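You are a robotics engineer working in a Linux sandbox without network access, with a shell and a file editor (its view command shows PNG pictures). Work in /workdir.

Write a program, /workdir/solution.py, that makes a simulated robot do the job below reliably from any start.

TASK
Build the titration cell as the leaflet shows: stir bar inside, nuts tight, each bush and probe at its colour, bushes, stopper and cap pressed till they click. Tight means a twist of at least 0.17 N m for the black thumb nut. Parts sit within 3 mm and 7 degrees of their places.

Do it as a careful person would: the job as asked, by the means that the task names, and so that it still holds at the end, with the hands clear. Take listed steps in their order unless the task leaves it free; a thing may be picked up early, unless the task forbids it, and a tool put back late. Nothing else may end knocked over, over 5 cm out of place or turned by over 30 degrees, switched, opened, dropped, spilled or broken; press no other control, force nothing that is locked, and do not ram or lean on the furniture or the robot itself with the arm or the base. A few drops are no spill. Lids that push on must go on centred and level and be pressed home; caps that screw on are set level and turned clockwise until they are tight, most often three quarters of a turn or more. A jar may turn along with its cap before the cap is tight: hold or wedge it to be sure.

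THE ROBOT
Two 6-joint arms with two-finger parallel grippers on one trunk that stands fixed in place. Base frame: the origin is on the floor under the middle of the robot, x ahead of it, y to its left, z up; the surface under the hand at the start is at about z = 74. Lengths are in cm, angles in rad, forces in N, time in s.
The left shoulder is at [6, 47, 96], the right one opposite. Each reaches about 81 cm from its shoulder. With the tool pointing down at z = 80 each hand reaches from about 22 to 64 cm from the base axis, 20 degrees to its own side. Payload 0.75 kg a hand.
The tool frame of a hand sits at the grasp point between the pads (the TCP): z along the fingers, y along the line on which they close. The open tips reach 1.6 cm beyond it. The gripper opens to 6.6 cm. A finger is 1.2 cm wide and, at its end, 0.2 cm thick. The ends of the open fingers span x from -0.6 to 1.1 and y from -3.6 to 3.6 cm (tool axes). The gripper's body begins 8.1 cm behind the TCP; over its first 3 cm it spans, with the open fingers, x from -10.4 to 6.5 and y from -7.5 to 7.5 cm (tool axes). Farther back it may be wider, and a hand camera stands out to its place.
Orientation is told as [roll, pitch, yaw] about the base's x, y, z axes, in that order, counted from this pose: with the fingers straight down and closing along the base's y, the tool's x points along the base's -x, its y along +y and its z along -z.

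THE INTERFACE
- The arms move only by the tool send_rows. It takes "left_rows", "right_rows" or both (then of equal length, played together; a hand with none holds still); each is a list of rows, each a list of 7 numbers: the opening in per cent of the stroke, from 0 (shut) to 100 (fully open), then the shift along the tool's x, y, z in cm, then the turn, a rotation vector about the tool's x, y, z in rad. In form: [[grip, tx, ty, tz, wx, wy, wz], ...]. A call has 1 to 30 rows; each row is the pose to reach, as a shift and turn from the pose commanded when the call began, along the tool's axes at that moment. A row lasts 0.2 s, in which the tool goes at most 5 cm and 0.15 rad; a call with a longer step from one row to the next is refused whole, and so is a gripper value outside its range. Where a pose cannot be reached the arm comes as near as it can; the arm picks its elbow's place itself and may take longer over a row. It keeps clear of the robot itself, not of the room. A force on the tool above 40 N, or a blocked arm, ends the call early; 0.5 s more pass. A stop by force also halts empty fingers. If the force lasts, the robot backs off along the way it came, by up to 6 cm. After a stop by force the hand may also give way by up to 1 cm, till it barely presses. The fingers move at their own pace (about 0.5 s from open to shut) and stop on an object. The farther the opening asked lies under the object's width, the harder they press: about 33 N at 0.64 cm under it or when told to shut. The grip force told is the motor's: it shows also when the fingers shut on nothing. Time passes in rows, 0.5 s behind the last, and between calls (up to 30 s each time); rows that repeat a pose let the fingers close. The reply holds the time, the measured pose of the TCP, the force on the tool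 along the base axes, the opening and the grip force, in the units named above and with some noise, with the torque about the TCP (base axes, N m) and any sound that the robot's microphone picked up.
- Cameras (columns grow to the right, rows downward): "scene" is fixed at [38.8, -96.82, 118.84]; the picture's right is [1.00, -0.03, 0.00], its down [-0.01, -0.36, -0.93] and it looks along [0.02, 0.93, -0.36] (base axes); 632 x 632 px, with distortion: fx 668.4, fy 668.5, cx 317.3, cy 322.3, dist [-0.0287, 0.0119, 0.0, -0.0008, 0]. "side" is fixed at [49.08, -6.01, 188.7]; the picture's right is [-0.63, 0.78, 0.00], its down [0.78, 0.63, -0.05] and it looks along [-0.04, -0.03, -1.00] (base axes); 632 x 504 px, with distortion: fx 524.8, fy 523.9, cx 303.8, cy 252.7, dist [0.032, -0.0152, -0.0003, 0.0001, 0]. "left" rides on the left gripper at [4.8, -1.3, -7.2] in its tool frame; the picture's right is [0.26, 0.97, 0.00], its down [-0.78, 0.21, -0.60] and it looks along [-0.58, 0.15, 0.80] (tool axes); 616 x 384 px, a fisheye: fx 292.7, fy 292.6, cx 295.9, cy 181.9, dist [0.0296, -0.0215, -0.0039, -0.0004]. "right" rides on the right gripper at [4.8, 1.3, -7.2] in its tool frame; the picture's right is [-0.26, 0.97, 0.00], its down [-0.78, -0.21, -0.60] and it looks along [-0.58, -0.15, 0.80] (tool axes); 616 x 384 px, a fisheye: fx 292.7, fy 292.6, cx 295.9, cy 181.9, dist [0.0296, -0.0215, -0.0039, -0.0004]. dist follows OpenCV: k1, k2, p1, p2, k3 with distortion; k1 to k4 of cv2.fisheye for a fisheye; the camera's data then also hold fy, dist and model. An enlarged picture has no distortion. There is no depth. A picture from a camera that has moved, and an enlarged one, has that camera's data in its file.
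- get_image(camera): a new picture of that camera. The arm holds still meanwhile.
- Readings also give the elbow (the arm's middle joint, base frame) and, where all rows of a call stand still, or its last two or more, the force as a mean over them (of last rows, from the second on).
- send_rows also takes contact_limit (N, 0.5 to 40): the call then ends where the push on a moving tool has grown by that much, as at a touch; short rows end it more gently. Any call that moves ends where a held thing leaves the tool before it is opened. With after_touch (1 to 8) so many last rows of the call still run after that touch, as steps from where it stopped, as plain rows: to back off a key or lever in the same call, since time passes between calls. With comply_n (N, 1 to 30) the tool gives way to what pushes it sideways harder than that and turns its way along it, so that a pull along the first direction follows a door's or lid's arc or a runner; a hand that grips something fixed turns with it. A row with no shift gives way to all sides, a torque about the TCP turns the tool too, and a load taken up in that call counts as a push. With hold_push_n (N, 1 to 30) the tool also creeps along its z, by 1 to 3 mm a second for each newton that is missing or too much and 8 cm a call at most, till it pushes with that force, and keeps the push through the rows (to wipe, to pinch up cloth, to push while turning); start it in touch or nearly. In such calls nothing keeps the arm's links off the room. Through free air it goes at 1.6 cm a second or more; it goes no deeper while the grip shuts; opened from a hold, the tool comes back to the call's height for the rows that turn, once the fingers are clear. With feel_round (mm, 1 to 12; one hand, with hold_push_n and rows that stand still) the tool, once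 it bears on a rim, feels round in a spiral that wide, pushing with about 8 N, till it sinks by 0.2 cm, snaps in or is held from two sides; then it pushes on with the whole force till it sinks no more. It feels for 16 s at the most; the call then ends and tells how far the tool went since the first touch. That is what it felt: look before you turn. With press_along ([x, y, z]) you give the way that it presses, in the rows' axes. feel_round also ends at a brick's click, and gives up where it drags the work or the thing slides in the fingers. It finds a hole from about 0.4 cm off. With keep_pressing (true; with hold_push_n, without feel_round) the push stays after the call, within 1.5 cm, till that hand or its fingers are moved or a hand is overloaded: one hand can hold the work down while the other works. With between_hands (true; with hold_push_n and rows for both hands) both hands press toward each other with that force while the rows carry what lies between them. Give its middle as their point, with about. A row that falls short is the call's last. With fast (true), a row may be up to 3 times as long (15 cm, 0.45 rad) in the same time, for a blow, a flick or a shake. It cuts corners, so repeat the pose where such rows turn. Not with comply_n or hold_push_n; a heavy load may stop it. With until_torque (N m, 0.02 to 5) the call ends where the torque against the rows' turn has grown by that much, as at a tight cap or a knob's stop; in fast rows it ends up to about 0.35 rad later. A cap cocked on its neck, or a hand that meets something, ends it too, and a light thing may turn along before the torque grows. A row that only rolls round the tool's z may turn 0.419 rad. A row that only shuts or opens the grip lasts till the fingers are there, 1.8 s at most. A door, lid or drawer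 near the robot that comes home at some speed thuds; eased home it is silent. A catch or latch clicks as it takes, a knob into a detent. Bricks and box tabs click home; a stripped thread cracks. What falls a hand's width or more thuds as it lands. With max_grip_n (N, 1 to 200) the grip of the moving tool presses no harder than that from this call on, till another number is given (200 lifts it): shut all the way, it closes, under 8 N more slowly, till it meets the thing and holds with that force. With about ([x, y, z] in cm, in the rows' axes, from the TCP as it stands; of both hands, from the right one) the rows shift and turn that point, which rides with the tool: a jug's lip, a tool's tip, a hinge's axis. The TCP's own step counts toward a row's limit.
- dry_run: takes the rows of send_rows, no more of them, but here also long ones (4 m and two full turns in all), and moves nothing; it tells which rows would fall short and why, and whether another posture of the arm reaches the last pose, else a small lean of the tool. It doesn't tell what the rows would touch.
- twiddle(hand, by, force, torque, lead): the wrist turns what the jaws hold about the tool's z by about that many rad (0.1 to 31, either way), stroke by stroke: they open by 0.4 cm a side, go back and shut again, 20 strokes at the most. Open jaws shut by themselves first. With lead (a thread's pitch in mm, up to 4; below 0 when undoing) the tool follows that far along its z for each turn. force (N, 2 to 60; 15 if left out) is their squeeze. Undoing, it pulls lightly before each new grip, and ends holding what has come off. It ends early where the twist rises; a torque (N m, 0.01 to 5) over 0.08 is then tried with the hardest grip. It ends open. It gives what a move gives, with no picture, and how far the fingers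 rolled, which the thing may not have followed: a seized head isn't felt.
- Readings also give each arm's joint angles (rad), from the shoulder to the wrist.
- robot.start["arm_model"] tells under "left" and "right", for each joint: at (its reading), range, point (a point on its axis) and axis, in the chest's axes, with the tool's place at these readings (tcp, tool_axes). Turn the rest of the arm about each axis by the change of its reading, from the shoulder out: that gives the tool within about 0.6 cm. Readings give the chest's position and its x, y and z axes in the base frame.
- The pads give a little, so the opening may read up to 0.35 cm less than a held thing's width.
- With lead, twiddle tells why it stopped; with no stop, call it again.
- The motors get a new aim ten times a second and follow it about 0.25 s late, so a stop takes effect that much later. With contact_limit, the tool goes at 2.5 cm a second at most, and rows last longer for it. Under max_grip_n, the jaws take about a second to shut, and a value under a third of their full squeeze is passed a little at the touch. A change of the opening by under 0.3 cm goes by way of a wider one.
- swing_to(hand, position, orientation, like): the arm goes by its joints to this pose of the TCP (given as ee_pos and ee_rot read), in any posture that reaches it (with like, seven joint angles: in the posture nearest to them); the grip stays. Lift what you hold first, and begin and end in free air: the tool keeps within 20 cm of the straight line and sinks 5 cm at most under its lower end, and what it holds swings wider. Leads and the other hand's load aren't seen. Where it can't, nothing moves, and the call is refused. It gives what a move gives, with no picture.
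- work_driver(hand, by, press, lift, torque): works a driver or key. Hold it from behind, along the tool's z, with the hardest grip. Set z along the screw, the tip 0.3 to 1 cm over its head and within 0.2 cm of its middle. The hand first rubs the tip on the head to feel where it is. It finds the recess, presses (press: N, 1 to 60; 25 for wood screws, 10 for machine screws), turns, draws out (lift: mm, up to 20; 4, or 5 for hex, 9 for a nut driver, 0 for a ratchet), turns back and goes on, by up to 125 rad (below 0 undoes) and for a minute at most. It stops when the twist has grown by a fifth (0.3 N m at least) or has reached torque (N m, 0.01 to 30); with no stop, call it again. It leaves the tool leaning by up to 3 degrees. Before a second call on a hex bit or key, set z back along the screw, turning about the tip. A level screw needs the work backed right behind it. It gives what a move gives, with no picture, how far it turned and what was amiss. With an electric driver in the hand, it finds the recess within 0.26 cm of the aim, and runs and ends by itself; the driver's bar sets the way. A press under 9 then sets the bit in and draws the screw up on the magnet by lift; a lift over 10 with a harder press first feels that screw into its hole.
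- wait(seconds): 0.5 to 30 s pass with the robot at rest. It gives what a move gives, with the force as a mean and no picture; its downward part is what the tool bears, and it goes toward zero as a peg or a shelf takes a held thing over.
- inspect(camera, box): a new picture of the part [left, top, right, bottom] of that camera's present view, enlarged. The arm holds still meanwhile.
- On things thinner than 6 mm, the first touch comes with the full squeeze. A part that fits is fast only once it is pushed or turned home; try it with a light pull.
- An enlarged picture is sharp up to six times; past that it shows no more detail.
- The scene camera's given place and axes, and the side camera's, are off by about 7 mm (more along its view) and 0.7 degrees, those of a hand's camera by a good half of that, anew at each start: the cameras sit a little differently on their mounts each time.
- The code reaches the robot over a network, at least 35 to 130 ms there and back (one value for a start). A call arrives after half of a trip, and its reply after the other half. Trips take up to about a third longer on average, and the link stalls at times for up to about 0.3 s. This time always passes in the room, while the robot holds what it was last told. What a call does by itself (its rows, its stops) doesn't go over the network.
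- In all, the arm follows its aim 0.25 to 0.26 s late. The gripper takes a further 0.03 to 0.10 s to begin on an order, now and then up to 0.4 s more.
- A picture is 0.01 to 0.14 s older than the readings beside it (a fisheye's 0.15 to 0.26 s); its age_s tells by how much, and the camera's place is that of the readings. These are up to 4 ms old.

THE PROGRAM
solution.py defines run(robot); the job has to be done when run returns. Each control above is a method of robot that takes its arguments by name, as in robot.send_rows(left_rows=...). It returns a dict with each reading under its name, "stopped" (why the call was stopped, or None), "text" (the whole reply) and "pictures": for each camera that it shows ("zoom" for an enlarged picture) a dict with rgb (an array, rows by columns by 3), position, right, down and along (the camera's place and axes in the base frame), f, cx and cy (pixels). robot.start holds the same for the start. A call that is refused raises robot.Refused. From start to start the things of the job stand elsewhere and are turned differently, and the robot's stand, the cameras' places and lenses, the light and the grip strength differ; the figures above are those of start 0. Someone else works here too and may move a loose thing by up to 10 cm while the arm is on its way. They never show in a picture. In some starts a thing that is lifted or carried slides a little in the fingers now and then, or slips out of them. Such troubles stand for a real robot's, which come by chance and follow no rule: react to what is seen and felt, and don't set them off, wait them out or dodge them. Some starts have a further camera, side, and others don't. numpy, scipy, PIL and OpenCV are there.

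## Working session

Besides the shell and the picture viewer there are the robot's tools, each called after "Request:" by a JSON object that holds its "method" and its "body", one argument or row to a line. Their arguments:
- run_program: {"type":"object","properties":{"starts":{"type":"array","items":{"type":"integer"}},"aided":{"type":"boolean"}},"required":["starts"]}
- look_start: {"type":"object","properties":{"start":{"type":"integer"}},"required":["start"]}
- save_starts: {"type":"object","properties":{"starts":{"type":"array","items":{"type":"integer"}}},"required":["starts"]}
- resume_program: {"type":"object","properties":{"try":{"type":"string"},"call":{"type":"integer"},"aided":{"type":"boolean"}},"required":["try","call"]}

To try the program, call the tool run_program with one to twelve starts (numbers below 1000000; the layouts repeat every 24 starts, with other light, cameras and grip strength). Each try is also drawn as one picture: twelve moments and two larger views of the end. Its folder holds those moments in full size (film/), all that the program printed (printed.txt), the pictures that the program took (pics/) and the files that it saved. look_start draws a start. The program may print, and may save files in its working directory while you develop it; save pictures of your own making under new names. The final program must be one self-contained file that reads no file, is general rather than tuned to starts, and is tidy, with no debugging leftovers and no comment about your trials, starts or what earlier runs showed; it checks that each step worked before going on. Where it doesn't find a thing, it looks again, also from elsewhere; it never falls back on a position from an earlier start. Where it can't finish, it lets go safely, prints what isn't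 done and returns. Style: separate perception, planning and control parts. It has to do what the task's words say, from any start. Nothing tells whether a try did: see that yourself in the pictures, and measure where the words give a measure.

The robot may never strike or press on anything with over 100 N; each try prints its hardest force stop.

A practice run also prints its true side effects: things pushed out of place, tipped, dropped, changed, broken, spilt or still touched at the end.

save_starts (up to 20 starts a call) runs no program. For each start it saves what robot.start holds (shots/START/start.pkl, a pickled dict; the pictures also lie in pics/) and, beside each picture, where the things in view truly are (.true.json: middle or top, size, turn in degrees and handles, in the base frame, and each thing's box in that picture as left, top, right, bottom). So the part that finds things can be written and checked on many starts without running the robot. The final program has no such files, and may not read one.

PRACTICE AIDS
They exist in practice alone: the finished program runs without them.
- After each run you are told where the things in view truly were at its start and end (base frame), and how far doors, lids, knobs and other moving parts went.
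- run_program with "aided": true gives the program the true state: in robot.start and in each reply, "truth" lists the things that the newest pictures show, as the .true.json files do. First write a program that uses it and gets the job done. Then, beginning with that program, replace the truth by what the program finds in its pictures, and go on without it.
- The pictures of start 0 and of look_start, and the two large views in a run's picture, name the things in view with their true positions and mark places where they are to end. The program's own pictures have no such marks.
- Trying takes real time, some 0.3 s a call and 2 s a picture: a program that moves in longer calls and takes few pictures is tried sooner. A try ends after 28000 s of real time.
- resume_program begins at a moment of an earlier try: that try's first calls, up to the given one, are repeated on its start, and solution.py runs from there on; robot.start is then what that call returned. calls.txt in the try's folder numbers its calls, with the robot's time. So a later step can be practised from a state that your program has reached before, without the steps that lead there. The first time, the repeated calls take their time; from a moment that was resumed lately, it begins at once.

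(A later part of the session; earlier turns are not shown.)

```bash
cd /workdir && cat src/e_perception.py
```

```text
# ======================================================================================
# Perception: calibrating the arms, finding the things and gauging what is held
# ======================================================================================

# Shares of a thing's edges that must show, and likelihoods of a match.
CELL_SEEN, GAUGED, SEEN, SPOTTED, SURE, DOUBTLESS = 0.35, 0.5, 0.55, 0.66, 0.8, 0.9
LIKELY, CONVINCING = 0.45, 0.68
MAP_PITCH = 0.4
SHIFTS, TILTS = np.eye(6)[:3], np.eye(6)[2:5]
SLIDES = np.eye(6)[[0, 2, 4]]           # how a part can move between the pads, in tool axes
SWIVELS = [0.0, 0.1, -0.1, 0.2, -0.2, 0.35, -0.35]
LID_PLAY = spread((0.1, 0.1, 0.01), (0.002, 0.002, 0.01))


class World:
    """The things on the table; a pose of None means that a thing has not been found."""

    def __init__(self):
        self.cell = Body("cell", CELL)
        self.steps = parts_list(self.cell)
        self.parts = [part for step in self.steps for part in step]
        self.fixtures = []
        self.ground = None      # a solid over that part of the table which is known to be there

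    @property
    def bodies(self):
        return [body for body in (self.cell, *self.parts, *self.fixtures) if body.pose is not None]

    def clear(self):
        self.fixtures = []
        for part in self.parts:
            part.pose = None

    def is_free(self, point):
        return all(body.gaps(point[None], 1.0)[0] > 0.0 for body in self.bodies)

    def doubt(self, part, body, rest):
        """What speaks against a part being where a body is, in a way to rest."""
        point = body.middle
        sunk = rest != "racked" and any(body.gap_to(other, 1.0) < -0.3 for other in self.bodies)
        by_leaflet = point[0] > self.cell.pose.p[0] + LEAFLET + 1.5
        vain_looks = sum(flat_distance(point, mirage) < 2.0 for mirage in part.mirages)
        way = 0.0 if part.last_seen is None else flat_distance(point, part.last_seen)
        return (0.4 * sunk + 0.2 * by_leaflet + 0.12 * vain_looks + 0.1 * (rest != part.kind.first_rest)
                + 0.004 * way)

    def covers(self, part):
        """What may hide a part at its seat; what reaches through the lid is too faint to go by."""
        vessel = [Body("vessel", VESSEL, self.cell.pose)] * (part.host is not self.cell)
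        return [body for body in self.bodies if body is not part] + vessel

    @property
    def shelves(self):
        """The level faces over the table on which a part may come to lie: middle and half size."""
        cell = self.cell.pose
        return [(cell(UP * VESSEL_FLOOR), (VESSEL_RADIUS,) * 2), (cell(UP * PLATE_TOP), (6.5, 9.5)),
                *((part.pose(UP * LID_TOP), (9.0, 9.0)) for part in self.parts if part.kind is LID and part.pose),
                *((body.pose.p * [1, 1, 0] + UP * body.top, (body.shape.hull.radius,) * 2) for body in self.fixtures)]


class Calibration:
    """Learns how the joints and hand cameras truly sit, from pictures of the fingers and cell."""

    OFFSET_SPREAD = np.array([0.015, 0.015, 0.015, 0.04, 0.04, 0.04])
    JOINT_NOISE = np.array([0.002, 0.002, 0.003, 0.006, 0.006, 0.006])
    MOUNT_SPREAD = spread(0.45, 0.006)
    CELL_FREEDOM = [0, 1, 5]

    def __init__(self, arms, cell):
        self.arms, self.cell = arms, cell
        self.samples = {}
        self.mounts = {arm: (arm.mount, np.diag(self.MOUNT_SPREAD) ** 2) for arm in arms}

    def fit_mount(self, arm, views):
        """Fits the open fingers to the median of the pictures, in which the background fades."""
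        view = views[0].at(arm.told_mount)
        view.rgb = np.percentile([v.rgb for v in views], 60, axis=0).astype(np.uint8)
        view.blurs, view.rig, view.others = {}, [], []
        fingers = Body("fingers", finger_shape(STROKE), Pose())
        camera = Unknown(view, self.MOUNT_SPREAD)
        shifts = grid(*[span(1.2, 0.12)] * 3, [0], [0], [0])
        view.pose = view.pose.nudged(-best_move([view], [fingers], [], shifts, ORIGIN, 0.12)[0])
        fit([view], [fingers], [], [camera], 0.2)
        if support([view], [fingers], []) > SEEN:
            arm.mount = view.pose
            self.mounts[arm] = view.pose, 4 * camera.covariance

    def add(self, view, angle):
        """Locates a camera, which may be turned by an angle, by the cell in its picture."""
        located = placed(view).at(view.pose)
        if not in_sight(located, [self.cell], [], 120):
            return
        aim_camera(located, [self.cell], [], angle)
        camera = Unknown(located, spread(2.0, 0.06))
        for reach in (1.0, 0.4):
            fit([located], [self.cell], [], [camera], reach)
        if support([located], [self.cell], [], 100) > SEEN:
            self.samples[view] = self.cell.pose.inverse() @ located.pose, 4 * camera.covariance
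            self.solve()

    def solve(self):
        count = 12 * len(self.arms) + len(self.CELL_FREEDOM)
        for _ in range(4):
            blocks = [self.sample_rows(view, count) for view in self.samples]
            blocks += [self.prior_rows(arm, count) for arm in self.arms]
            blocks.append((0.1 * np.eye(count)[-3:], np.zeros(3)))
            step = np.linalg.lstsq(*(np.concatenate(column) for column in zip(*blocks)), rcond=None)[0]
            for arm, change in zip(self.arms, step[:-3].reshape(-1, 12)):
                arm.offsets, arm.mount = arm.offsets + change[:6], arm.mount.nudged(change[6:])
            self.cell.pose = self.cell.pose.nudged(np.eye(6)[:, self.CELL_FREEDOM] @ step[-3:])

    def sample_rows(self, view, count):
        arm, (relative, covariance) = view.arm, self.samples[view]
        q = view.reading + arm.offsets
        expected, measured = arm.camera_at(view.reading), self.cell.pose @ relative
        jacobian = arm.linkage.jacobian(q, expected.p)
        rows, first = np.zeros((6, count)), 12 * self.arms.index(arm)
        rows[:, first:first + 12] = np.c_[jacobian, np.kron(np.eye(2), arm.linkage.tool(q).R)]
        rows[:, -3:] = -lever(measured.p - self.cell.pose.p)[:, self.CELL_FREEDOM]
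        root = whitener(covariance + (jacobian * self.JOINT_NOISE ** 2) @ jacobian.T)
        miss = root @ expected.twist_to(measured)
        root = root / np.sqrt(1 + miss @ miss / 25)
        return root @ rows, root @ expected.twist_to(measured)

    def prior_rows(self, arm, count):
        mount, covariance = self.mounts[arm]
        root = np.diag(np.r_[1 / self.OFFSET_SPREAD, np.zeros(6)])
        root[6:, 6:] = whitener(covariance)
        rows = np.eye(count)[12 * self.arms.index(arm):][:12]
        return root @ rows, root @ np.r_[-arm.offsets, arm.mount.twist_to(mount)]

    def learn(self, arm, views):
        self.fit_mount(arm, views)
        for view in views * 2:
            if view not in self.samples:
                self.add(view, 0.04 if self.count(arm) > 1 else 0.13)

    def count(self, arm):
        return sum(view.arm is arm for view in self.samples)


def placed(view):
    """Puts a hand camera's view, and the fingers in it, where the calibration now has them."""
    view.pose = view.arm.camera_at(view.reading)
    view.rig = [fingers.at(view.arm.mount.inverse()) for fingers in view.rig]
    return view


def whitener(covariance):
    return np.linalg.inv(np.linalg.cholesky(covariance))


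class ColourMap:
    """A level sheet at a height over a face: at each point, the share of the views that see a colour."""

    def __init__(self, views, covers, middle, half, height):
        self.axes, self.floor = [middle[k] + span(half[k], MAP_PITCH) for k in (0, 1)], middle[2]
        size = [len(axis) for axis in self.axes]
        points = at_height(grid(*self.axes), self.floor + height)
        seen, votes = np.zeros(len(points)), {}
        for view in views:
            weight = np.minimum(view.scale(points), 12.0) ** 2 * view.shows(points, covers)
            columns, rows = view.project(points[weight > 0]).round().astype(int).T
            seen += weight
            for colour, mask in view.masks.items():
                votes.setdefault(colour, np.zeros(len(points)))[weight > 0] += \
                    weight[weight > 0] * mask[rows, columns]
        self.shares = {colour: (vote / (seen + 15.0)).reshape(size) for colour, vote in votes.items()}

    def patches(self, colour, footprint, yaws):
        """Where, and how turned, patches of a colour with this outline lie: (merit, place, yaw)."""
        half = int(np.abs(footprint).max() * 1.42 / MAP_PITCH) + 4
        cells = grid(*[np.arange(-half, half + 1) * MAP_PITCH] * 2)
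        planes = ConvexHull(footprint).equations
        merits = []
        for yaw in yaws:
            outside = (cells @ rot_z(yaw)[:2, :2] @ planes[:, :2].T + planes[:, 2]).max(1)
            inner, ring = outside < 0.05, np.abs(outside - 1.0) < 0.6
            kernel = (inner / inner.sum() - ring / ring.sum()).reshape(2 * half + 1, -1)
            merits.append(cv2.filter2D(self.shares[colour], -1, kernel))
        merit, turn = np.max(merits, 0), np.argmax(merits, 0)
        peaks = np.argwhere((merit >= cv2.dilate(merit, np.ones((9, 9)))) & (merit > 0.08))
        found = [(merit[i, j], np.array([self.axes[0][i], self.axes[1][j], self.floor]), yaws[turn[i, j]])
                 for i, j in peaks]
        return sorted(found, key=lambda patch: -patch[0])


class Match:
    """A thing on a level face, fitted from the best of some poses to the nearest views that show it."""

    def __init__(self, thing, guesses, views, turn, covers):
        self.thing, self.body = thing, thing.at(guesses[0])
        self.covers = [cover for cover in covers if cover.name != thing.name]
        top = self.body.middle * [1, 1, 0] + UP * (self.body.top - 0.5)
        views = sorted(views, key=lambda view: -view.scale(top))
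        views = (view.at(view.pose) for view in views if view.shows(top[None], self.covers)[0])
        self.views, self.share, self.likelihood = list(itertools.islice(views, 6)), 0.0, 0.0
        if self.views:
            self.refine(guesses, top, turn)

    def refine(self, guesses, top, turn):
        twists = grid(span(1.2, 0.2), span(1.2, 0.2), [0], [0], [0], {-turn, 0.0, turn})
        trials = []
        for guess in guesses:
            twist, score = best_move(self.views[:4], [self.thing.at(guess)], self.covers, twists, top, 0.2)
            trials.append((score, guess.turned(rot_exp(twist[3:]), top).shifted(twist[:3])))
        self.body.pose = max(trials, key=lambda trial: trial[0])[1]
        unknowns = [Unknown(self.body, spread((1.0, 1.0, 1e-3), (1e-4, 1e-4, 2 * turn + 1e-4))),
                    *(Unknown(view, spread(0.1, 1e-4)) for view in self.views)]
        fit(self.views, [self.body], self.covers, unknowns, 0.3)
        self.share = support(self.views, [self.body], self.covers, 30)

    def weigh(self, odds):
        """Works out how likely a part is here: clear edges speak for it, colour beyond them against."""
        if self.share:
            edges = [Edges(view, self.body, self.covers) for view in self.views]
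            clear = np.concatenate([each.hits() * each.weight for each in edges]).mean()
            spill = np.mean([each.spill(self.thing.kind.colour) for each in edges])
            self.likelihood = odds + clear - 0.7 * spill - 0.15 / len(edges)


class Sight:
    """Takes pictures and keeps the world up to date with them."""

    def __init__(self, link, arms, world):
        self.link, self.arms, self.world = link, arms, world
        self.calibration = Calibration(arms, world.cell)
        self.lenses = {arm: View(link.start["pictures"][arm.side]) for arm in arms}

    def take_scene(self):
        return View(self.link("get_image", camera="scene")["pictures"]["scene"])

    def take(self, arm):
        return self.hand_view(arm, self.link("get_image", camera=arm.side)["pictures"][arm.side])

    def zoom(self, arm, point, radius):
        """An enlarged picture of what lies within a radius of a point."""
        lens = self.lenses[arm].at(arm.camera)
        half = np.clip(radius * lens.scale(point), 32, lens.size[1] / 2 - 1)
        middle = np.clip(lens.project(point), half, lens.size - 1 - half)
        box = [int(round(edge)) for edge in (*(middle - half), *(middle + half))]
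        return self.hand_view(arm, self.link("inspect", camera=arm.side, box=box)["pictures"]["zoom"])

    def hand_view(self, arm, picture):
        view = View(picture)
        view.arm, view.reading, view.pose = arm, arm.reading, arm.camera
        view.rig = [arm.bodies()[0].at(arm.mount.inverse())]
        view.others = arm.other.bodies()
        return view

    def find_cell(self, view, tilt):
        """Locates the cell in a view that may be off by tilt; False if it does not show."""
        def guess(seen, pose, half):
            shifts = grid(span(half, 0.5), span(half, 0.5), [0], [0], [0], span(0.3, 0.15))
            twist, score = best_move([seen], [cell.at(pose)], [], shifts, pose.p, 0.5)
            return score, pose.nudged(twist)

        def refine(pose, farther):
            line = cell.at(pose).middle - view.pose.p
            shift = unit(line * [1, 1, 0]) * farther
            seen = view.at(view.pose.turned(rot_between(line, line + shift), view.pose.p))
            body = cell.at(guess(seen, pose.shifted(shift), 1.5)[1])
            unknowns = [Unknown(body, spread((9.0, 9.0, 1e-3), (1e-4, 1e-4, 0.2))),
                        Unknown(seen, spread(0.7, tilt), prior=view.pose)]
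            for reach in (1.0, 0.4):
                fit([seen], [body], [], unknowns, reach)
            return support([seen], [body], [], 150), body.pose

        cell = self.world.cell
        guesses = [guess(view, Pose([x, y, TABLE]), 4.0)
                   for x, y in grid(np.arange(34, 75, 8), np.arange(-28, 29, 8))]
        guesses.sort(key=lambda scored: -scored[0])
        share, pose = max((refine(pose, farther) for _, pose in guesses[:5] for farther in (-5, 0, 5)),
                          key=lambda scored: scored[0])
        debug("say", "cell", round(share, 2), pose.p)
        cell.pose = pose if share > CELL_SEEN else None
        return share > CELL_SEEN

    def candidates(self, part, rest, sheet):
        """What may be a part in one of its ways to rest: (merit, poses, slack in yaw, covers)."""
        kind = part.kind
        resting = kind.rests[rest].shifted(-kind.rests[rest](kind.mark) * [1, 1, 0])
        height = {"racked": RACK_TOP + 0.7, "upright": 1.0}.get(rest, 0.6)
        corners = resting(kind.shape.hull.corners)[:, :2]
        if kind is LID:
            yaws, headings, slack = np.arange(36) * np.pi / 18, [0.0, np.pi], kind.spin_slack
        elif kind is BAR:
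            yaws, headings, slack = np.arange(12) * np.pi / 12, [0.0], 0.2
        else:
            corners, yaws = circle(kind.width / 2, 12), [0.0]
            headings, slack = [0.0], kind.spin_slack
            if rest == "lying":
                headings, slack = np.arange(8) * np.pi / 4, 0.26
        for merit, at, yaw in sheet(height).patches(kind.colour, corners, yaws):
            poses = [Pose(at, rot_z(yaw + heading)) @ resting for heading in headings]
            if self.world.is_free(poses[0](kind.mark)):
                yield merit, poses, slack, [Body("socket", SOCKET, Pose(at))] * (rest == "racked")

    def matches(self, part, rests, views, sheet):
        """The places where a part is likely to be, resting in one of some ways."""
        world, found, least = self.world, [], 0.0
        for rest in rests:
            for merit, guesses, slack, covers in itertools.islice(self.candidates(part, rest, sheet), 5):
                if merit > least:
                    match = Match(part, guesses, views, slack, world.bodies + covers)
                    match.weigh(0.3 * merit - world.doubt(part, match.body, rest))
                    found.append(match)
                    least = max(least, 0.4 * merit * (match.likelihood > CONVINCING))
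        debug("matches", part, found)
        return [match for match in found if match.likelihood > LIKELY]

    def sheets(self, views, middle, half):
        """Gives, for a height, the colour map over a level face."""
        return lru_cache(lambda height: ColourMap(views, self.world.bodies, middle, half, height))

    def in_seat(self, part, views):
        """The pose of a part if it shows in its own place, else None."""
        if part.kind is BAR:
            return likeliest(self.matches(part, ["lying"], views, self.sheets(views, *self.world.shelves[0])))
        seated = [part.home.raised(height) for height in {0.0, part.kind.thread / 2, part.kind.thread}]
        match = Match(part, seated, views, 0.0, self.world.covers(part))
        if match.share > SURE and flat_distance(match.body.pose.p, part.home.p) < 0.6:
            return part.home.raised(part.height_of(match.body.pose))
        return None

    def around(self, part, views, place):
        """The matches of a lost part on the table round a place, and on what stands there."""
        found = self.matches(part, part.kind.rests, views, self.sheets(views, place, (16.0, 16.0)))
        rests = [rest for rest in part.kind.rests if rest != "racked"]
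        for middle, half in self.world.shelves:
            if flat_distance(middle, place) < 16.0:
                found += self.matches(part, rests, views, self.sheets(views, middle, half))
        return found

    def search(self, parts, views, sheet, apart=np.inf):
        """Puts parts, as they were laid out and at most so far apart, where they are likeliest together."""
        def agree(a, b):
            return 1.5 < flat_distance(a.middle, b.middle) < apart and a.gap_to(b, 1.0) > -0.2

        options = [[None, *self.matches(part, [part.kind.first_rest], views, sheet)] for part in parts]
        choices = [[match for match in choice if match] for choice in itertools.product(*options)]
        choices.sort(key=lambda choice: -sum(match.likelihood - LIKELY / 2 for match in choice))
        for match in next(choice for choice in choices
                          if all(agree(a.body, b.body) for a, b in itertools.combinations(choice, 2))):
            match.thing.pose = match.body.pose

    def survey(self, views):
        """Finds the parts as they were laid out, and what else stands among them."""
        world = self.world
        world.clear()
        area = world.cell.pose.p + [-5.0, -3.0, 0.0], (21.0, 42.0)
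        bar, lid, nuts, bushes, stopper, probes, cap = world.steps
        self.search(probes, views, self.sheets(views, *area), RACK_SPAN)
        racked = [probe.pose.p[:2] for probe in probes if probe.pose is not None]
        world.fixtures += [rack_around(racked)] if racked else []
        sheet = self.sheets(views, *area)
        blocks = [Match(Body("block", BLOCK), [Pose(at, rot_z(yaw))], views, 0.12, world.bodies) for _, at, yaw
                  in sheet(2.2).patches("white", rectangle(2.0, 2.0), np.arange(6) * np.pi / 12)[:4]]
        blocks.sort(key=lambda block: -block.share)
        world.fixtures += [block.body for block in blocks[:1] if block.share > SEEN]
        for parts in (lid, nuts, bushes + cap, stopper, bar):
            self.search(parts, views, sheet)
        corners = np.vstack([body.pose(body.shape.hull.corners) for body in world.bodies])
        world.ground = slab(outline(corners[:, :2]), 0.0, 2 * TABLE)

    def spot(self, arm, part):
        """Locates a loose part from close by; False if it is no longer where it was."""
        view = self.zoom(arm, part.middle, part.shape.hull.radius + 2.0)
        turn = 0.1 if part.pose.tilt > 0.5 else part.kind.spin_slack
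        match = Match(part, [part.pose], [view], turn, self.world.bodies)
        if match.share > SPOTTED:
            tilt = 0.015 if "racked" in part.kind.rests else 1e-4
            unknown = Unknown(match.body, spread((0.5, 0.5, 0.02), (tilt, tilt, turn + 1e-4)))
            fit([view], [match.body], match.covers, [unknown], 0.1)
            part.pose = match.body.pose
        debug("spot", part.name, match.share, [view], [part], match.covers)
        return match.share > SPOTTED

    def landmarks(self, part):
        """The things by which the cameras are located when a part is brought to its seat."""
        cell = self.world.cell
        fitted = [other for other in self.world.parts if other.fitted and other.kind is not BAR]
        return [body for body in [cell] * (part.host is cell) + fitted if body is not part]

    def locate(self, view, landmarks, covers, slack):
        """Moves a view's pose to where the landmarks match; gives it as an unknown."""
        camera, found = Unknown(view, spread(0.2, 0.008)), []
        if not in_sight(view, landmarks, covers):
            return camera
        wide = slack * (0.35 + 0.025 * np.linalg.norm(landmarks[0].middle - view.pose.p))
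        for sizes in ((), (0.2,), (wide, 0.2)):
            view.pose = camera.prior
            for size in sizes:
                shifts = grid(span(size, size / 9), span(size, size / 9), span(0.4, 0.4)) @ view.pose.R.T
                twist, _ = best_move([view], landmarks, covers, np.c_[shifts, 0 * shifts], ORIGIN, size / 9)
                view.pose = view.pose.nudged(-twist)
            fit([view], landmarks, covers, [camera], 0.15)
            found.append((support([view], landmarks, covers), view.pose))
            if found[-1][0] > DOUBTLESS:
                break
        view.pose = max(found, key=lambda match: match[0])[1]
        return camera

    def look_at_seat(self, arm, part, pose):
        """Enlarged pictures of a part at a pose over its seat, from its own arm and the other."""
        corners = np.vstack([pose(part.shape.hull.corners), part.home(part.shape.hull.corners[:1])])
        middle = (corners.min(0) + corners.max(0)) / 2
        radius = max(4.5, np.linalg.norm(corners - middle, axis=1).max() + 1.5)
        return [self.zoom(eye, middle, radius) for eye in (arm, arm.other)]

    def gauge(self, arm, part, slack=1.0):
        """Measures where a part, held or not, and an arm are to the part's seat.

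        slack widens the search. Returns False if the part or the seat fails to show.
        """
        held = arm.load is part
        body = part.at(arm.tool @ arm.hold if held else part.pose)
        own, _ = views = self.look_at_seat(arm, part, body.pose)
        debug("gauging", self, arm, part, views, slack)
        landmarks = self.landmarks(part)
        covers = [*self.world.covers(part), body]
        cameras = [self.locate(view, landmarks, covers, slack) for view in views]
        if slack > 1.0 and in_sight(own, landmarks, covers) and support(views[1:], landmarks, covers) < GAUGED:
            views, cameras = views[:1], cameras[:1]
        if held:
            tool = own.pose @ arm.mount.inverse()
            body.pose = trace(views, part, covers, held_guesses(views, part, covers, tool, arm.hold, slack))
            unknown = Unknown(body, spread(9.0, 1.0))
            ties = [(cameras[0], unknown, own.pose.inverse() @ body.pose, spread(0.3, 0.06))]
        else:
            body.pose = trace(views, part, covers, free_guesses(views, part, covers, slack))
            unknown, ties = Unknown(body, spread(0.5, 0.05)), []
        afloat = [Unknown(lid, LID_PLAY) for lid in landmarks[1:] if lid.kind is LID]
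        for reach in (0.3, 0.08):
            fit(views, [body, *landmarks], covers, [*cameras, unknown, *afloat], reach, ties)
        shares = [support(views, [body], covers), support(views, landmarks, covers),
                  *(support([v], landmarks, covers) for v in views if in_sight(v, landmarks, covers))]
        debug("gauge", part.name, shares, views, [body, *landmarks], covers)
        if min(shares) < GAUGED:
            return slack == 1.0 and self.gauge(arm, part, 2.0)
        for view in views:
            view.arm.bias = view.pose @ view.arm.camera_at(view.reading).inverse()
        part.pose = body.pose
        if held:
            arm.hold = arm.tool.inverse() @ body.pose
        return True


def likeliest(matches):
    """The pose of the best of some matches; None for none."""
    return max(matches, key=lambda match: match.likelihood).body.pose if matches else None


def trace(views, part, covers, guesses):
    """The pose in which a part's edges match best, near one of some guesses."""
    found = []
    for guess in guesses:
        body = part.at(guess)
        for ways, size in ((SHIFTS, 0.25), (TILTS, 0.5), (SHIFTS, 0.15)):
            sweep(views, body, covers, ways, size, body.pose(part.kind.mark))
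        fit(views, [body], covers, [Unknown(body, spread(0.3, 0.06))], 0.2)
        found.append((support(views, [body], covers), body.pose))
        if found[-1][0] > DOUBTLESS:
            break
    return max(found, key=lambda match: match[0])[1]


def free_guesses(views, part, covers, slack):
    """Rough poses of a part that has been let go of."""
    body = part.at(part.pose)
    yield body.pose
    sweep(views, body, covers, SHIFTS, 0.9 * slack, body.middle)
    yield body.pose


def held_guesses(views, part, covers, tool, hold, slack):
    """Rough poses of a part that may have slid and swivelled between the pads."""
    for swivel in SWIVELS:
        body = part.at(tool @ hold.turned(rot_y(swivel), PAD))
        for _ in range(2):
            sweep(views, body, covers, SLIDES @ np.kron(np.eye(2), tool.R.T), 0.9 * slack, tool(PAD))
        yield body.pose


def rack_around(places):
    middle, size, degrees = cv2.minAreaRect(np.array(places, np.float32))
    shape = Shape(solids=[slab(rectangle(size[0] / 2 + 2.0, size[1] / 2 + 2.0), 0.0, RACK_TOP)])
    return Body("rack", shape, Pose([*middle, TABLE], rot_z(np.radians(degrees))))
```

```bash
cd /workdir && cat src/f_planning.py
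```

```text
# ======================================================================================
# Planning: where to look from, how to hold a part and which way to carry it
# ======================================================================================

# Heights over the table at which the hand may travel, each with the gap that it must keep there.
TRAVEL_LEVELS = [*((level, 2.5) for level in (4, 7, 10, 13, 15.5, 18, 20.5, 24)), (28, 1.0)]
HOVER = 3.5                 # how far over a part on the table the hand waits
PICK_PLAY, NARROW_PLAY, RELEASE_PLAY = 1.8, 1.1, 0.8    # how much wider than a part the fingers open
LEG_COST = 2.7
STROKE_STEP = 0.12         # rad between the tool poses that turn a nut
SPINS = rot_z(np.arange(24) * np.pi / 12)


def gap_between(moving, fixed, most):
    return min(most, *(a.gap_to(b, most) for a in moving for b in fixed))


def clearance(moving, fixed, most):
    """The least gap between two lists of bodies, or of the first above the table."""
    return min(gap_between(moving, fixed, most), *(body.bottom - TABLE for body in moving))


def excess(value, limit):
    return np.maximum(value - limit, 0.0)


def pinch(lean, heading, at, floor):
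    """The tool pose with the pads over a point and the fingertips just at a floor."""
    R = leaning(lean, heading)
    lowest = (at_height(FINGER_TIP, FINGERTIP[2]) @ R[2]).min()
    return Pose([*(at - R @ PAD)[:2], floor - lowest], R)


@lru_cache(maxsize=None)
def grasps(kind):
    """Tool poses in a part's frame; spinning them about its axis gives all the ways to hold it."""
    leans, (low, high) = np.radians([0, 10, 20, 28, 35, 42, 48, 54, 62, 70]), kind.band
    floors = [] if kind is BAR else np.arange(low, max(high - 1.2, low + 0.1), 0.7)
    found = [pinch(lean, 0.0, ORIGIN, floor) for lean in leans for floor in floors]
    if "lying" in kind.rests:
        rest = kind.rests["lying"]
        found += [rest.inverse() @ pinch(lean, heading, rest(kind.mark), 0.15)
                  for lean in leans[:7] for heading in (0.0, np.pi)]
    if "overturned" in kind.rests:
        floor = kind.length - high + 0.3
        found += [kind.rests["overturned"].inverse() @ pinch(lean, 0.0, ORIGIN, floor)
                  for lean in leans[2:8]]
    return found


def strain(q):
    """How ill postures suit fine work: near a limit, stretched, or with the wrist in line."""
    bend = q[..., 2] - ELBOW_STRAIGHT
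    cost = ((excess(0.9, bend) / 0.25) ** 2 + 3.0 * excess(0.35, np.abs(q[..., 4]))
            + 0.2 * q[..., 3] ** 2 + 0.1 * q[..., 5] ** 2)
    feasible = (bend > 0.3) & ((q > JOINT_LOW + 0.12) & (q < JOINT_HIGH - 0.12)).all(-1)
    return np.where(feasible, cost, np.inf)


class Place:
    """A pose of a part, with the cost of each way to hold it there: by arm, grasp and spin.

    The part comes or goes straight up by rise. Costs grow as ways are checked for room.
    """

    def __init__(self, planner, part, pose, rise, is_last=False, extra=0.0):
        self.planner, self.part, self.pose, self.rise = planner, part, pose, rise
        self.is_last, self.plays = is_last, {}
        ways = grasps(part.kind)
        self.R = pose.R @ SPINS @ np.array([way.R for way in ways])[:, None]
        self.p = pose(np.einsum("sij,gj->gsi", SPINS, [way.p for way in ways]))
        self.cost = np.full((len(planner.arms), *self.p.shape[:2]), np.inf)
        level = (np.abs(self.R[..., 2, 1]) < 0.1) & (self.R[..., 2, 2] < -0.25)
        p, R = self.p[level], self.R[level]
        hand = planner.hand_cost(p, R) + extra
        for cost, arm in zip(self.cost, planner.arms):
            low = arm.linkage.solve(p, R)
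            high = arm.linkage.solve(p + UP * rise, R, low)
            flips = np.where(low[:, 4] * high[:, 4] > 0, (low[:, 3] - high[:, 3]) ** 2, np.inf)
            cost[level] = hand + flips + (strain(low) + strain(high)) / 2

    def tool(self, way):
        return Pose(self.p[way[1:]], self.R[way[1:]])

    def crowding(self, way, play):
        """What the things nearby cost a way, with the fingers wider than the part by a play."""
        arm, part = self.planner.arms[way[0]], self.part
        fixed, gaps = self.planner.obstacles(arm, part, idle=True), []
        for height in (0.0, *np.linspace(0.35, self.rise, 7)):
            tool = self.tool(way).raised(height)
            fingers, *rest = arm.linkage.bodies(arm.linkage.solve(tool.p, tool.R),
                                                part.kind.width + play, arm.side)
            near, far = clearance([fingers], fixed, 0.5), clearance(rest, [*fixed, part.at(self.pose)], 2.5)
            if near < 0.05 or far < 0.6:
                return np.inf
            gaps.append((near, far))
        near, far = np.min(gaps[1:], 0)
        risk = 4.0 * (0.5 - near) if self.is_last else 10.0 * (0.5 - near) + 60.0 * excess(0.3, near)
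        return risk + 0.6 * (2.5 - far) - 0.2

    def check(self, way):
        """Chooses the fingers' play for a way and adds its crowding; True if done before."""
        if way in self.plays:
            return True
        play = RELEASE_PLAY if self.is_last else PICK_PLAY
        cost = self.crowding(way, play)
        if cost > 1.0 and not self.is_last:
            cost, play = min((cost, play), (self.crowding(way, NARROW_PLAY) + 1.0, NARROW_PLAY))
        self.cost[way] += cost
        self.plays[way] = play
        return False


class Leg:
    """The cheapest way to carry a part from one place to another in one hold."""

    def __init__(self, start, end):
        self.start, self.end = start, end
        sides = start.part.kind.sides or len(SPINS)
        a, b = (place.cost.reshape(*place.cost.shape[:2], sides, -1) for place in (start, end))
        total = a.min(2) + b.min(2)
        arm, grasp, turn = map(int, np.unravel_index(total.argmin(), total.shape))
        self.ways = [(arm, grasp, int(side[arm, grasp, :, turn].argmin()) * total.shape[2] + turn)
                     for side in (a, b)]
        self.cost, self.arm = total[arm, grasp, turn] + LEG_COST, start.planner.arms[arm]

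    def check(self):
        return self.start.check(self.ways[0]) and self.end.check(self.ways[1])

    @property
    def pick(self):
        return self.start.tool(self.ways[0])

    @property
    def opening(self):
        return self.start.part.kind.width + self.start.plays[self.ways[0]]

    @property
    def hold(self):
        """The part's pose in the tool's frame."""
        return self.pick.inverse() @ self.start.pose

    @property
    def goal(self):
        """The part's pose at the end."""
        return self.end.tool(self.ways[1]) @ self.hold


def ranked(routes):
    """The legs of the open ones among some routes, each a list of places, the cheapest first."""
    heap = [(0.0, k) for k in range(len(routes))]
    while heap:
        known, k = heapq.heappop(heap)
        legs = [Leg(a, b) for a, b in zip(routes[k], routes[k][1:])]
        cost = sum(leg.cost for leg in legs)
        if cost < np.inf:
            if cost <= known + 1e-9 and all(leg.check() for leg in legs):
                yield legs
            else:
                heapq.heappush(heap, (cost, k))


def cheapest(routes):
    return next(ranked(routes), [])


class Planner:
    """Chooses postures and ways for the arms from what is known of the world."""

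    def __init__(self, arms, world):
        self.arms, self.world = arms, world

    def viewing(self, arm, target, distance, slant, lean, swerve=0.0):
        """Joint angles from which the camera sees a target, slanting from straight down."""
        heading = bearing(target - arm.linkage.shoulder) + swerve
        R = leaning(lean, heading)
        eye = target - distance * leaning(slant, heading)[:, 2]
        tool = arm.linkage.within_reach(Pose(eye - R @ arm.mount.p, R))
        return arm.linkage.solve(tool.p, tool.R)

    def watching(self, arm):
        """The posture in which an idle arm looks on."""
        return self.viewing(arm, self.world.cell.pose.p + UP * 12.0, 35.0, 1.15, 0.95)

    def aside(self, arm):
        """A posture on the arm's own side, out of the other one's way."""
        return self.viewing(arm, np.array([36.0, 0.8 * arm.linkage.shoulder[1], TABLE]), 38.0, 0.35, 0.1)

    def overview(self, arm):
        """A posture from which the middle of the table shows."""
        return self.viewing(arm, np.array([50.0, 0.0, TABLE]), 48.0, 0.7, 0.6)

    def tour(self, arm):
        """Postures from which to see the cell from all round, and the arm's half of the table."""
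        cell, side = self.world.cell.pose.p, np.sign(arm.linkage.shoulder[1])
        near = [(34, 0.8, 0.5, 0.0), (27, 0.55, 0.25, 0.55), (27, 0.95, 0.7, 0.55),
                (24, 0.95, 0.7, 0.0), (27, 0.95, 0.7, -0.55), (27, 0.55, 0.25, -0.55)]
        far = [(6, 27), (-12, 31), (-12, 12)]
        return ([self.viewing(arm, cell + UP * 6.0, distance, slant, lean, swerve * side)
                 for distance, slant, lean, swerve in near]
                + [self.viewing(arm, cell + [x, y * side, 0], 33.0, 0.35, 0.1) for x, y in far])

    def round_trip(self, arm, place):
        """Postures from which to see what lies around a place on the table."""
        return [self.viewing(arm, place, distance, slant, slant - 0.3, swerve)
                for distance, slant, swerve in ((30, 0.3, 0.0), (29, 0.6, 0.6), (29, 0.6, -0.6))]

    def haunts(self, part):
        """The places on the table round which to look for a part, the likeliest first."""
        places = list(self.world.cell.pose.p + at_height(
            [[-12, 22], [3, 22], [-15, -3], [-12, -27], [5, -27]], 0.0))
        if part.last_seen is None:
            return places
        places.sort(key=lambda place: flat_distance(place, part.last_seen))
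        return [np.array([*part.last_seen[:2], TABLE]), *places]

    def in_order(self, parts):
        """The parts of a step, with the seats farthest from the rack's arm first."""
        shoulder = self.arms[1].linkage.shoulder
        return sorted(parts, key=lambda part: -flat_distance(part.home.p, shoulder))

    def obstacles(self, arm, load=None, idle=False):
        """What an arm must keep clear of; with idle, the other arm is taken to be looking on."""
        other = arm.other
        bodies = other.linkage.bodies(self.watching(other), STROKE, other.side) if idle else other.bodies()
        return [body for body in (*self.world.bodies, *bodies, BENCH) if body is not load]

    def hand_cost(self, p, R):
        """What tool poses cost for their lean, for lying low and for nearing the leaflet."""
        corners = p[:, None] + np.einsum("nij,cj->nci", R, PALM.hull.corners)
        height = corners[..., 2] - TABLE
        limit = np.maximum(self.world.cell.pose.p[0] + LEAFLET, p[:, :1] + 1.0)
        behind = (corners[..., 0] - 0.3 * height - limit).max(1)
        cost = (1.5 * (np.arccos(np.minimum(-R[:, 2, 2], 1.0)) - 0.5) ** 2 + 0.3 * excess(3.0, height.min(1))
                + excess(behind, 0.0))
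        return np.where((height.min(1) > 0.6) & (behind < 3.0), cost, np.inf)

    def goals(self, part):
        """The places that count as a part's own: for the bar, any low over the vessel's floor."""
        if part.kind is not BAR:
            return [Place(self, part, part.home, part.kind.entry + 1.2, is_last=True)]
        goals = []
        for arm, ahead, slope, fall in itertools.product(self.arms, (0.8, 1.5, 2.2), (0.0, 0.35, 0.7),
                                                         np.arange(0.3, 4.5, 0.6)):
            heading = rot_z(bearing(part.home.p - arm.linkage.shoulder))
            pose = Pose(part.home.p, heading) @ Pose([ahead, 0, 0], rot_y(np.pi / 2 + slope)) @ Pose(-BAR.mark)
            pose = pose.raised(part.home.p[2] + fall - part.at(pose).bottom)
            goals.append(Place(self, part, pose, POST_TOP - VESSEL_FLOOR, is_last=True,
                               extra=fall + slope + 0.3 * ahead))
        return goals

    def relays(self, part, rests):
        """Free places on the table where a part may be set down and taken anew, by spot."""
        kind, ground = part.kind, self.world.ground
        others = np.vstack([body.pose(body.shape.skin[::4]) for body in self.world.bodies
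                            if body is not part]) * [1, 1, 0] + UP * (TABLE + 0.5)
        room, spots = (1.5 if kind is LID else 3.5), []
        for at in [part.pose.p[:2], *(ground.middle[:2] + grid(span(20, 5), span(45, 5)))]:
            near = others[np.linalg.norm(others[:, :2] - at, axis=1) < kind.shape.hull.radius * 2 + room]
            poses = [Pose([*at, TABLE], rot_z(yaw + part.pose.yaw)) @ kind.rests[rest] for rest in rests
                     for yaw in np.arange(12 if kind.sides == 1 or rest == "lying" else 1) * np.pi / 6]
            spots.append([Place(self, part, pose, HOVER) for pose in poses
                          if ground.distance(pose(kind.shape.hull.corners)).max() < 1.0
                          and kind.shape.hull.distance(pose.inverse()(near)).min(initial=room) >= room])
        return spots

    def route(self, part):
        """The legs by which a part gets to its own place."""
        kind = part.kind
        racked = "racked" in kind.rests and part.pose.tilt < 0.5
        start = Place(self, part, part.pose, kind.entry + 0.8 if racked else HOVER)
        for tool in part.tried:
            start.cost[:, (start.R * tool.R).sum((-1, -2)) > 2.85] += 3.0
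        goals = self.goals(part)
        routes = [[start, goal] for goal in goals]
        legs = cheapest(routes)
        if racked or legs and legs[0].cost < 2 * LEG_COST - 0.5:
            return legs
        goals = [legs[0].end for legs in itertools.islice(ranked([[goal] * 2 for goal in goals]), 12)]
        upright = kind.stands and part.pose.tilt < 2.0
        spots = self.relays(part, ["upright" if upright else "lying"])
        legs = cheapest(routes + [[start, relay, goal] for spot in spots for relay in spot for goal in goals])
        if legs:
            return legs
        spots = self.relays(part, [rest for rest in kind.rests if rest in ("upright", "lying")])
        return cheapest([[start, first, second, goal] for spot in spots for goal in goals[:1]
                         for first, second in itertools.permutations(spot, 2)])

    def arc(self, arm, nut, lean, limit):
        """The tool poses, clockwise, in which an arm can hold a nut with a lean, up to a cost."""
        at, tools = nut.home.p, []
        ahead = bearing(at - arm.linkage.shoulder)
        for sense in (1, -1):
            tools.reverse()
            q = arm.linkage.solve(at, leaning(lean, ahead))
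            for turn in np.arange(sense < 0, 14) * STROKE_STEP * sense:
                tool = pinch(lean, ahead + turn, at, at[2] + NUT.band[0])
                before, q = q, arm.linkage.solve(tool.p + UP * 0.6, tool.R, q)
                if (strain(q) + self.hand_cost(tool.p[None], tool.R[None])[0] > limit
                        or abs(q[4]) < 0.25 or turn and np.abs(q - before).max() > 0.3):
                    break
                tools.append(tool)
        return tools

    def stroke(self, nut):
        """The arm that can turn a nut farthest in one go, and its tool poses for that."""
        for limit in (1.3, 2.5, 4.0, 7.0):
            arcs = [(np.cos(lean), arm, self.arc(arm, nut, lean, limit))
                    for arm in self.arms for lean in np.radians(np.arange(5, 56, 5))]
            _, arm, tools = max(arcs, key=lambda arc: arc[0] * len(arc[2]))
            if len(tools) > 8:
                break
        return arm, tools

    def swings(self, arm, goal):
        """Pairs of postures over the arm's own and over a goal, with a clear swing between."""
        def moving(q):
            bodies = arm.linkage.bodies(q, max(arm.width, arm.opening), arm.side)
            return bodies + ([arm.load.at(bodies[0].pose @ arm.hold)] if arm.load else [])

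        def lifted(q, level):
            height = max(0.0, TABLE + level - min(body.bottom for body in moving(q)))
            tool = arm.linkage.within_reach(arm.linkage.tool(q).raised(height))
            return arm.linkage.solve(tool.p, tool.R, q) if height else q

        def passes_other(a, b, gap):
            return all(gap_between(moving(q), other, 1.0) > gap for q in arm.linkage.straight_way(a, b))

        fixed, other = self.obstacles(arm, arm.load), arm.other.bodies()
        least = gap_between(moving(arm.q), other, 0.6) - 0.1
        for level, gap in TRAVEL_LEVELS:
            a, b = lifted(arm.q, level), lifted(goal, level)
            way = np.linspace(a, b, int(np.abs(b - a) @ [25, 25, 15, 5, 5, 3]) + 3)
            if (all(clearance(moving(q), fixed, gap) >= gap for q in way)
                    and passes_other(arm.q, a, least) and passes_other(b, goal, 0.5)):
                yield a, b
```

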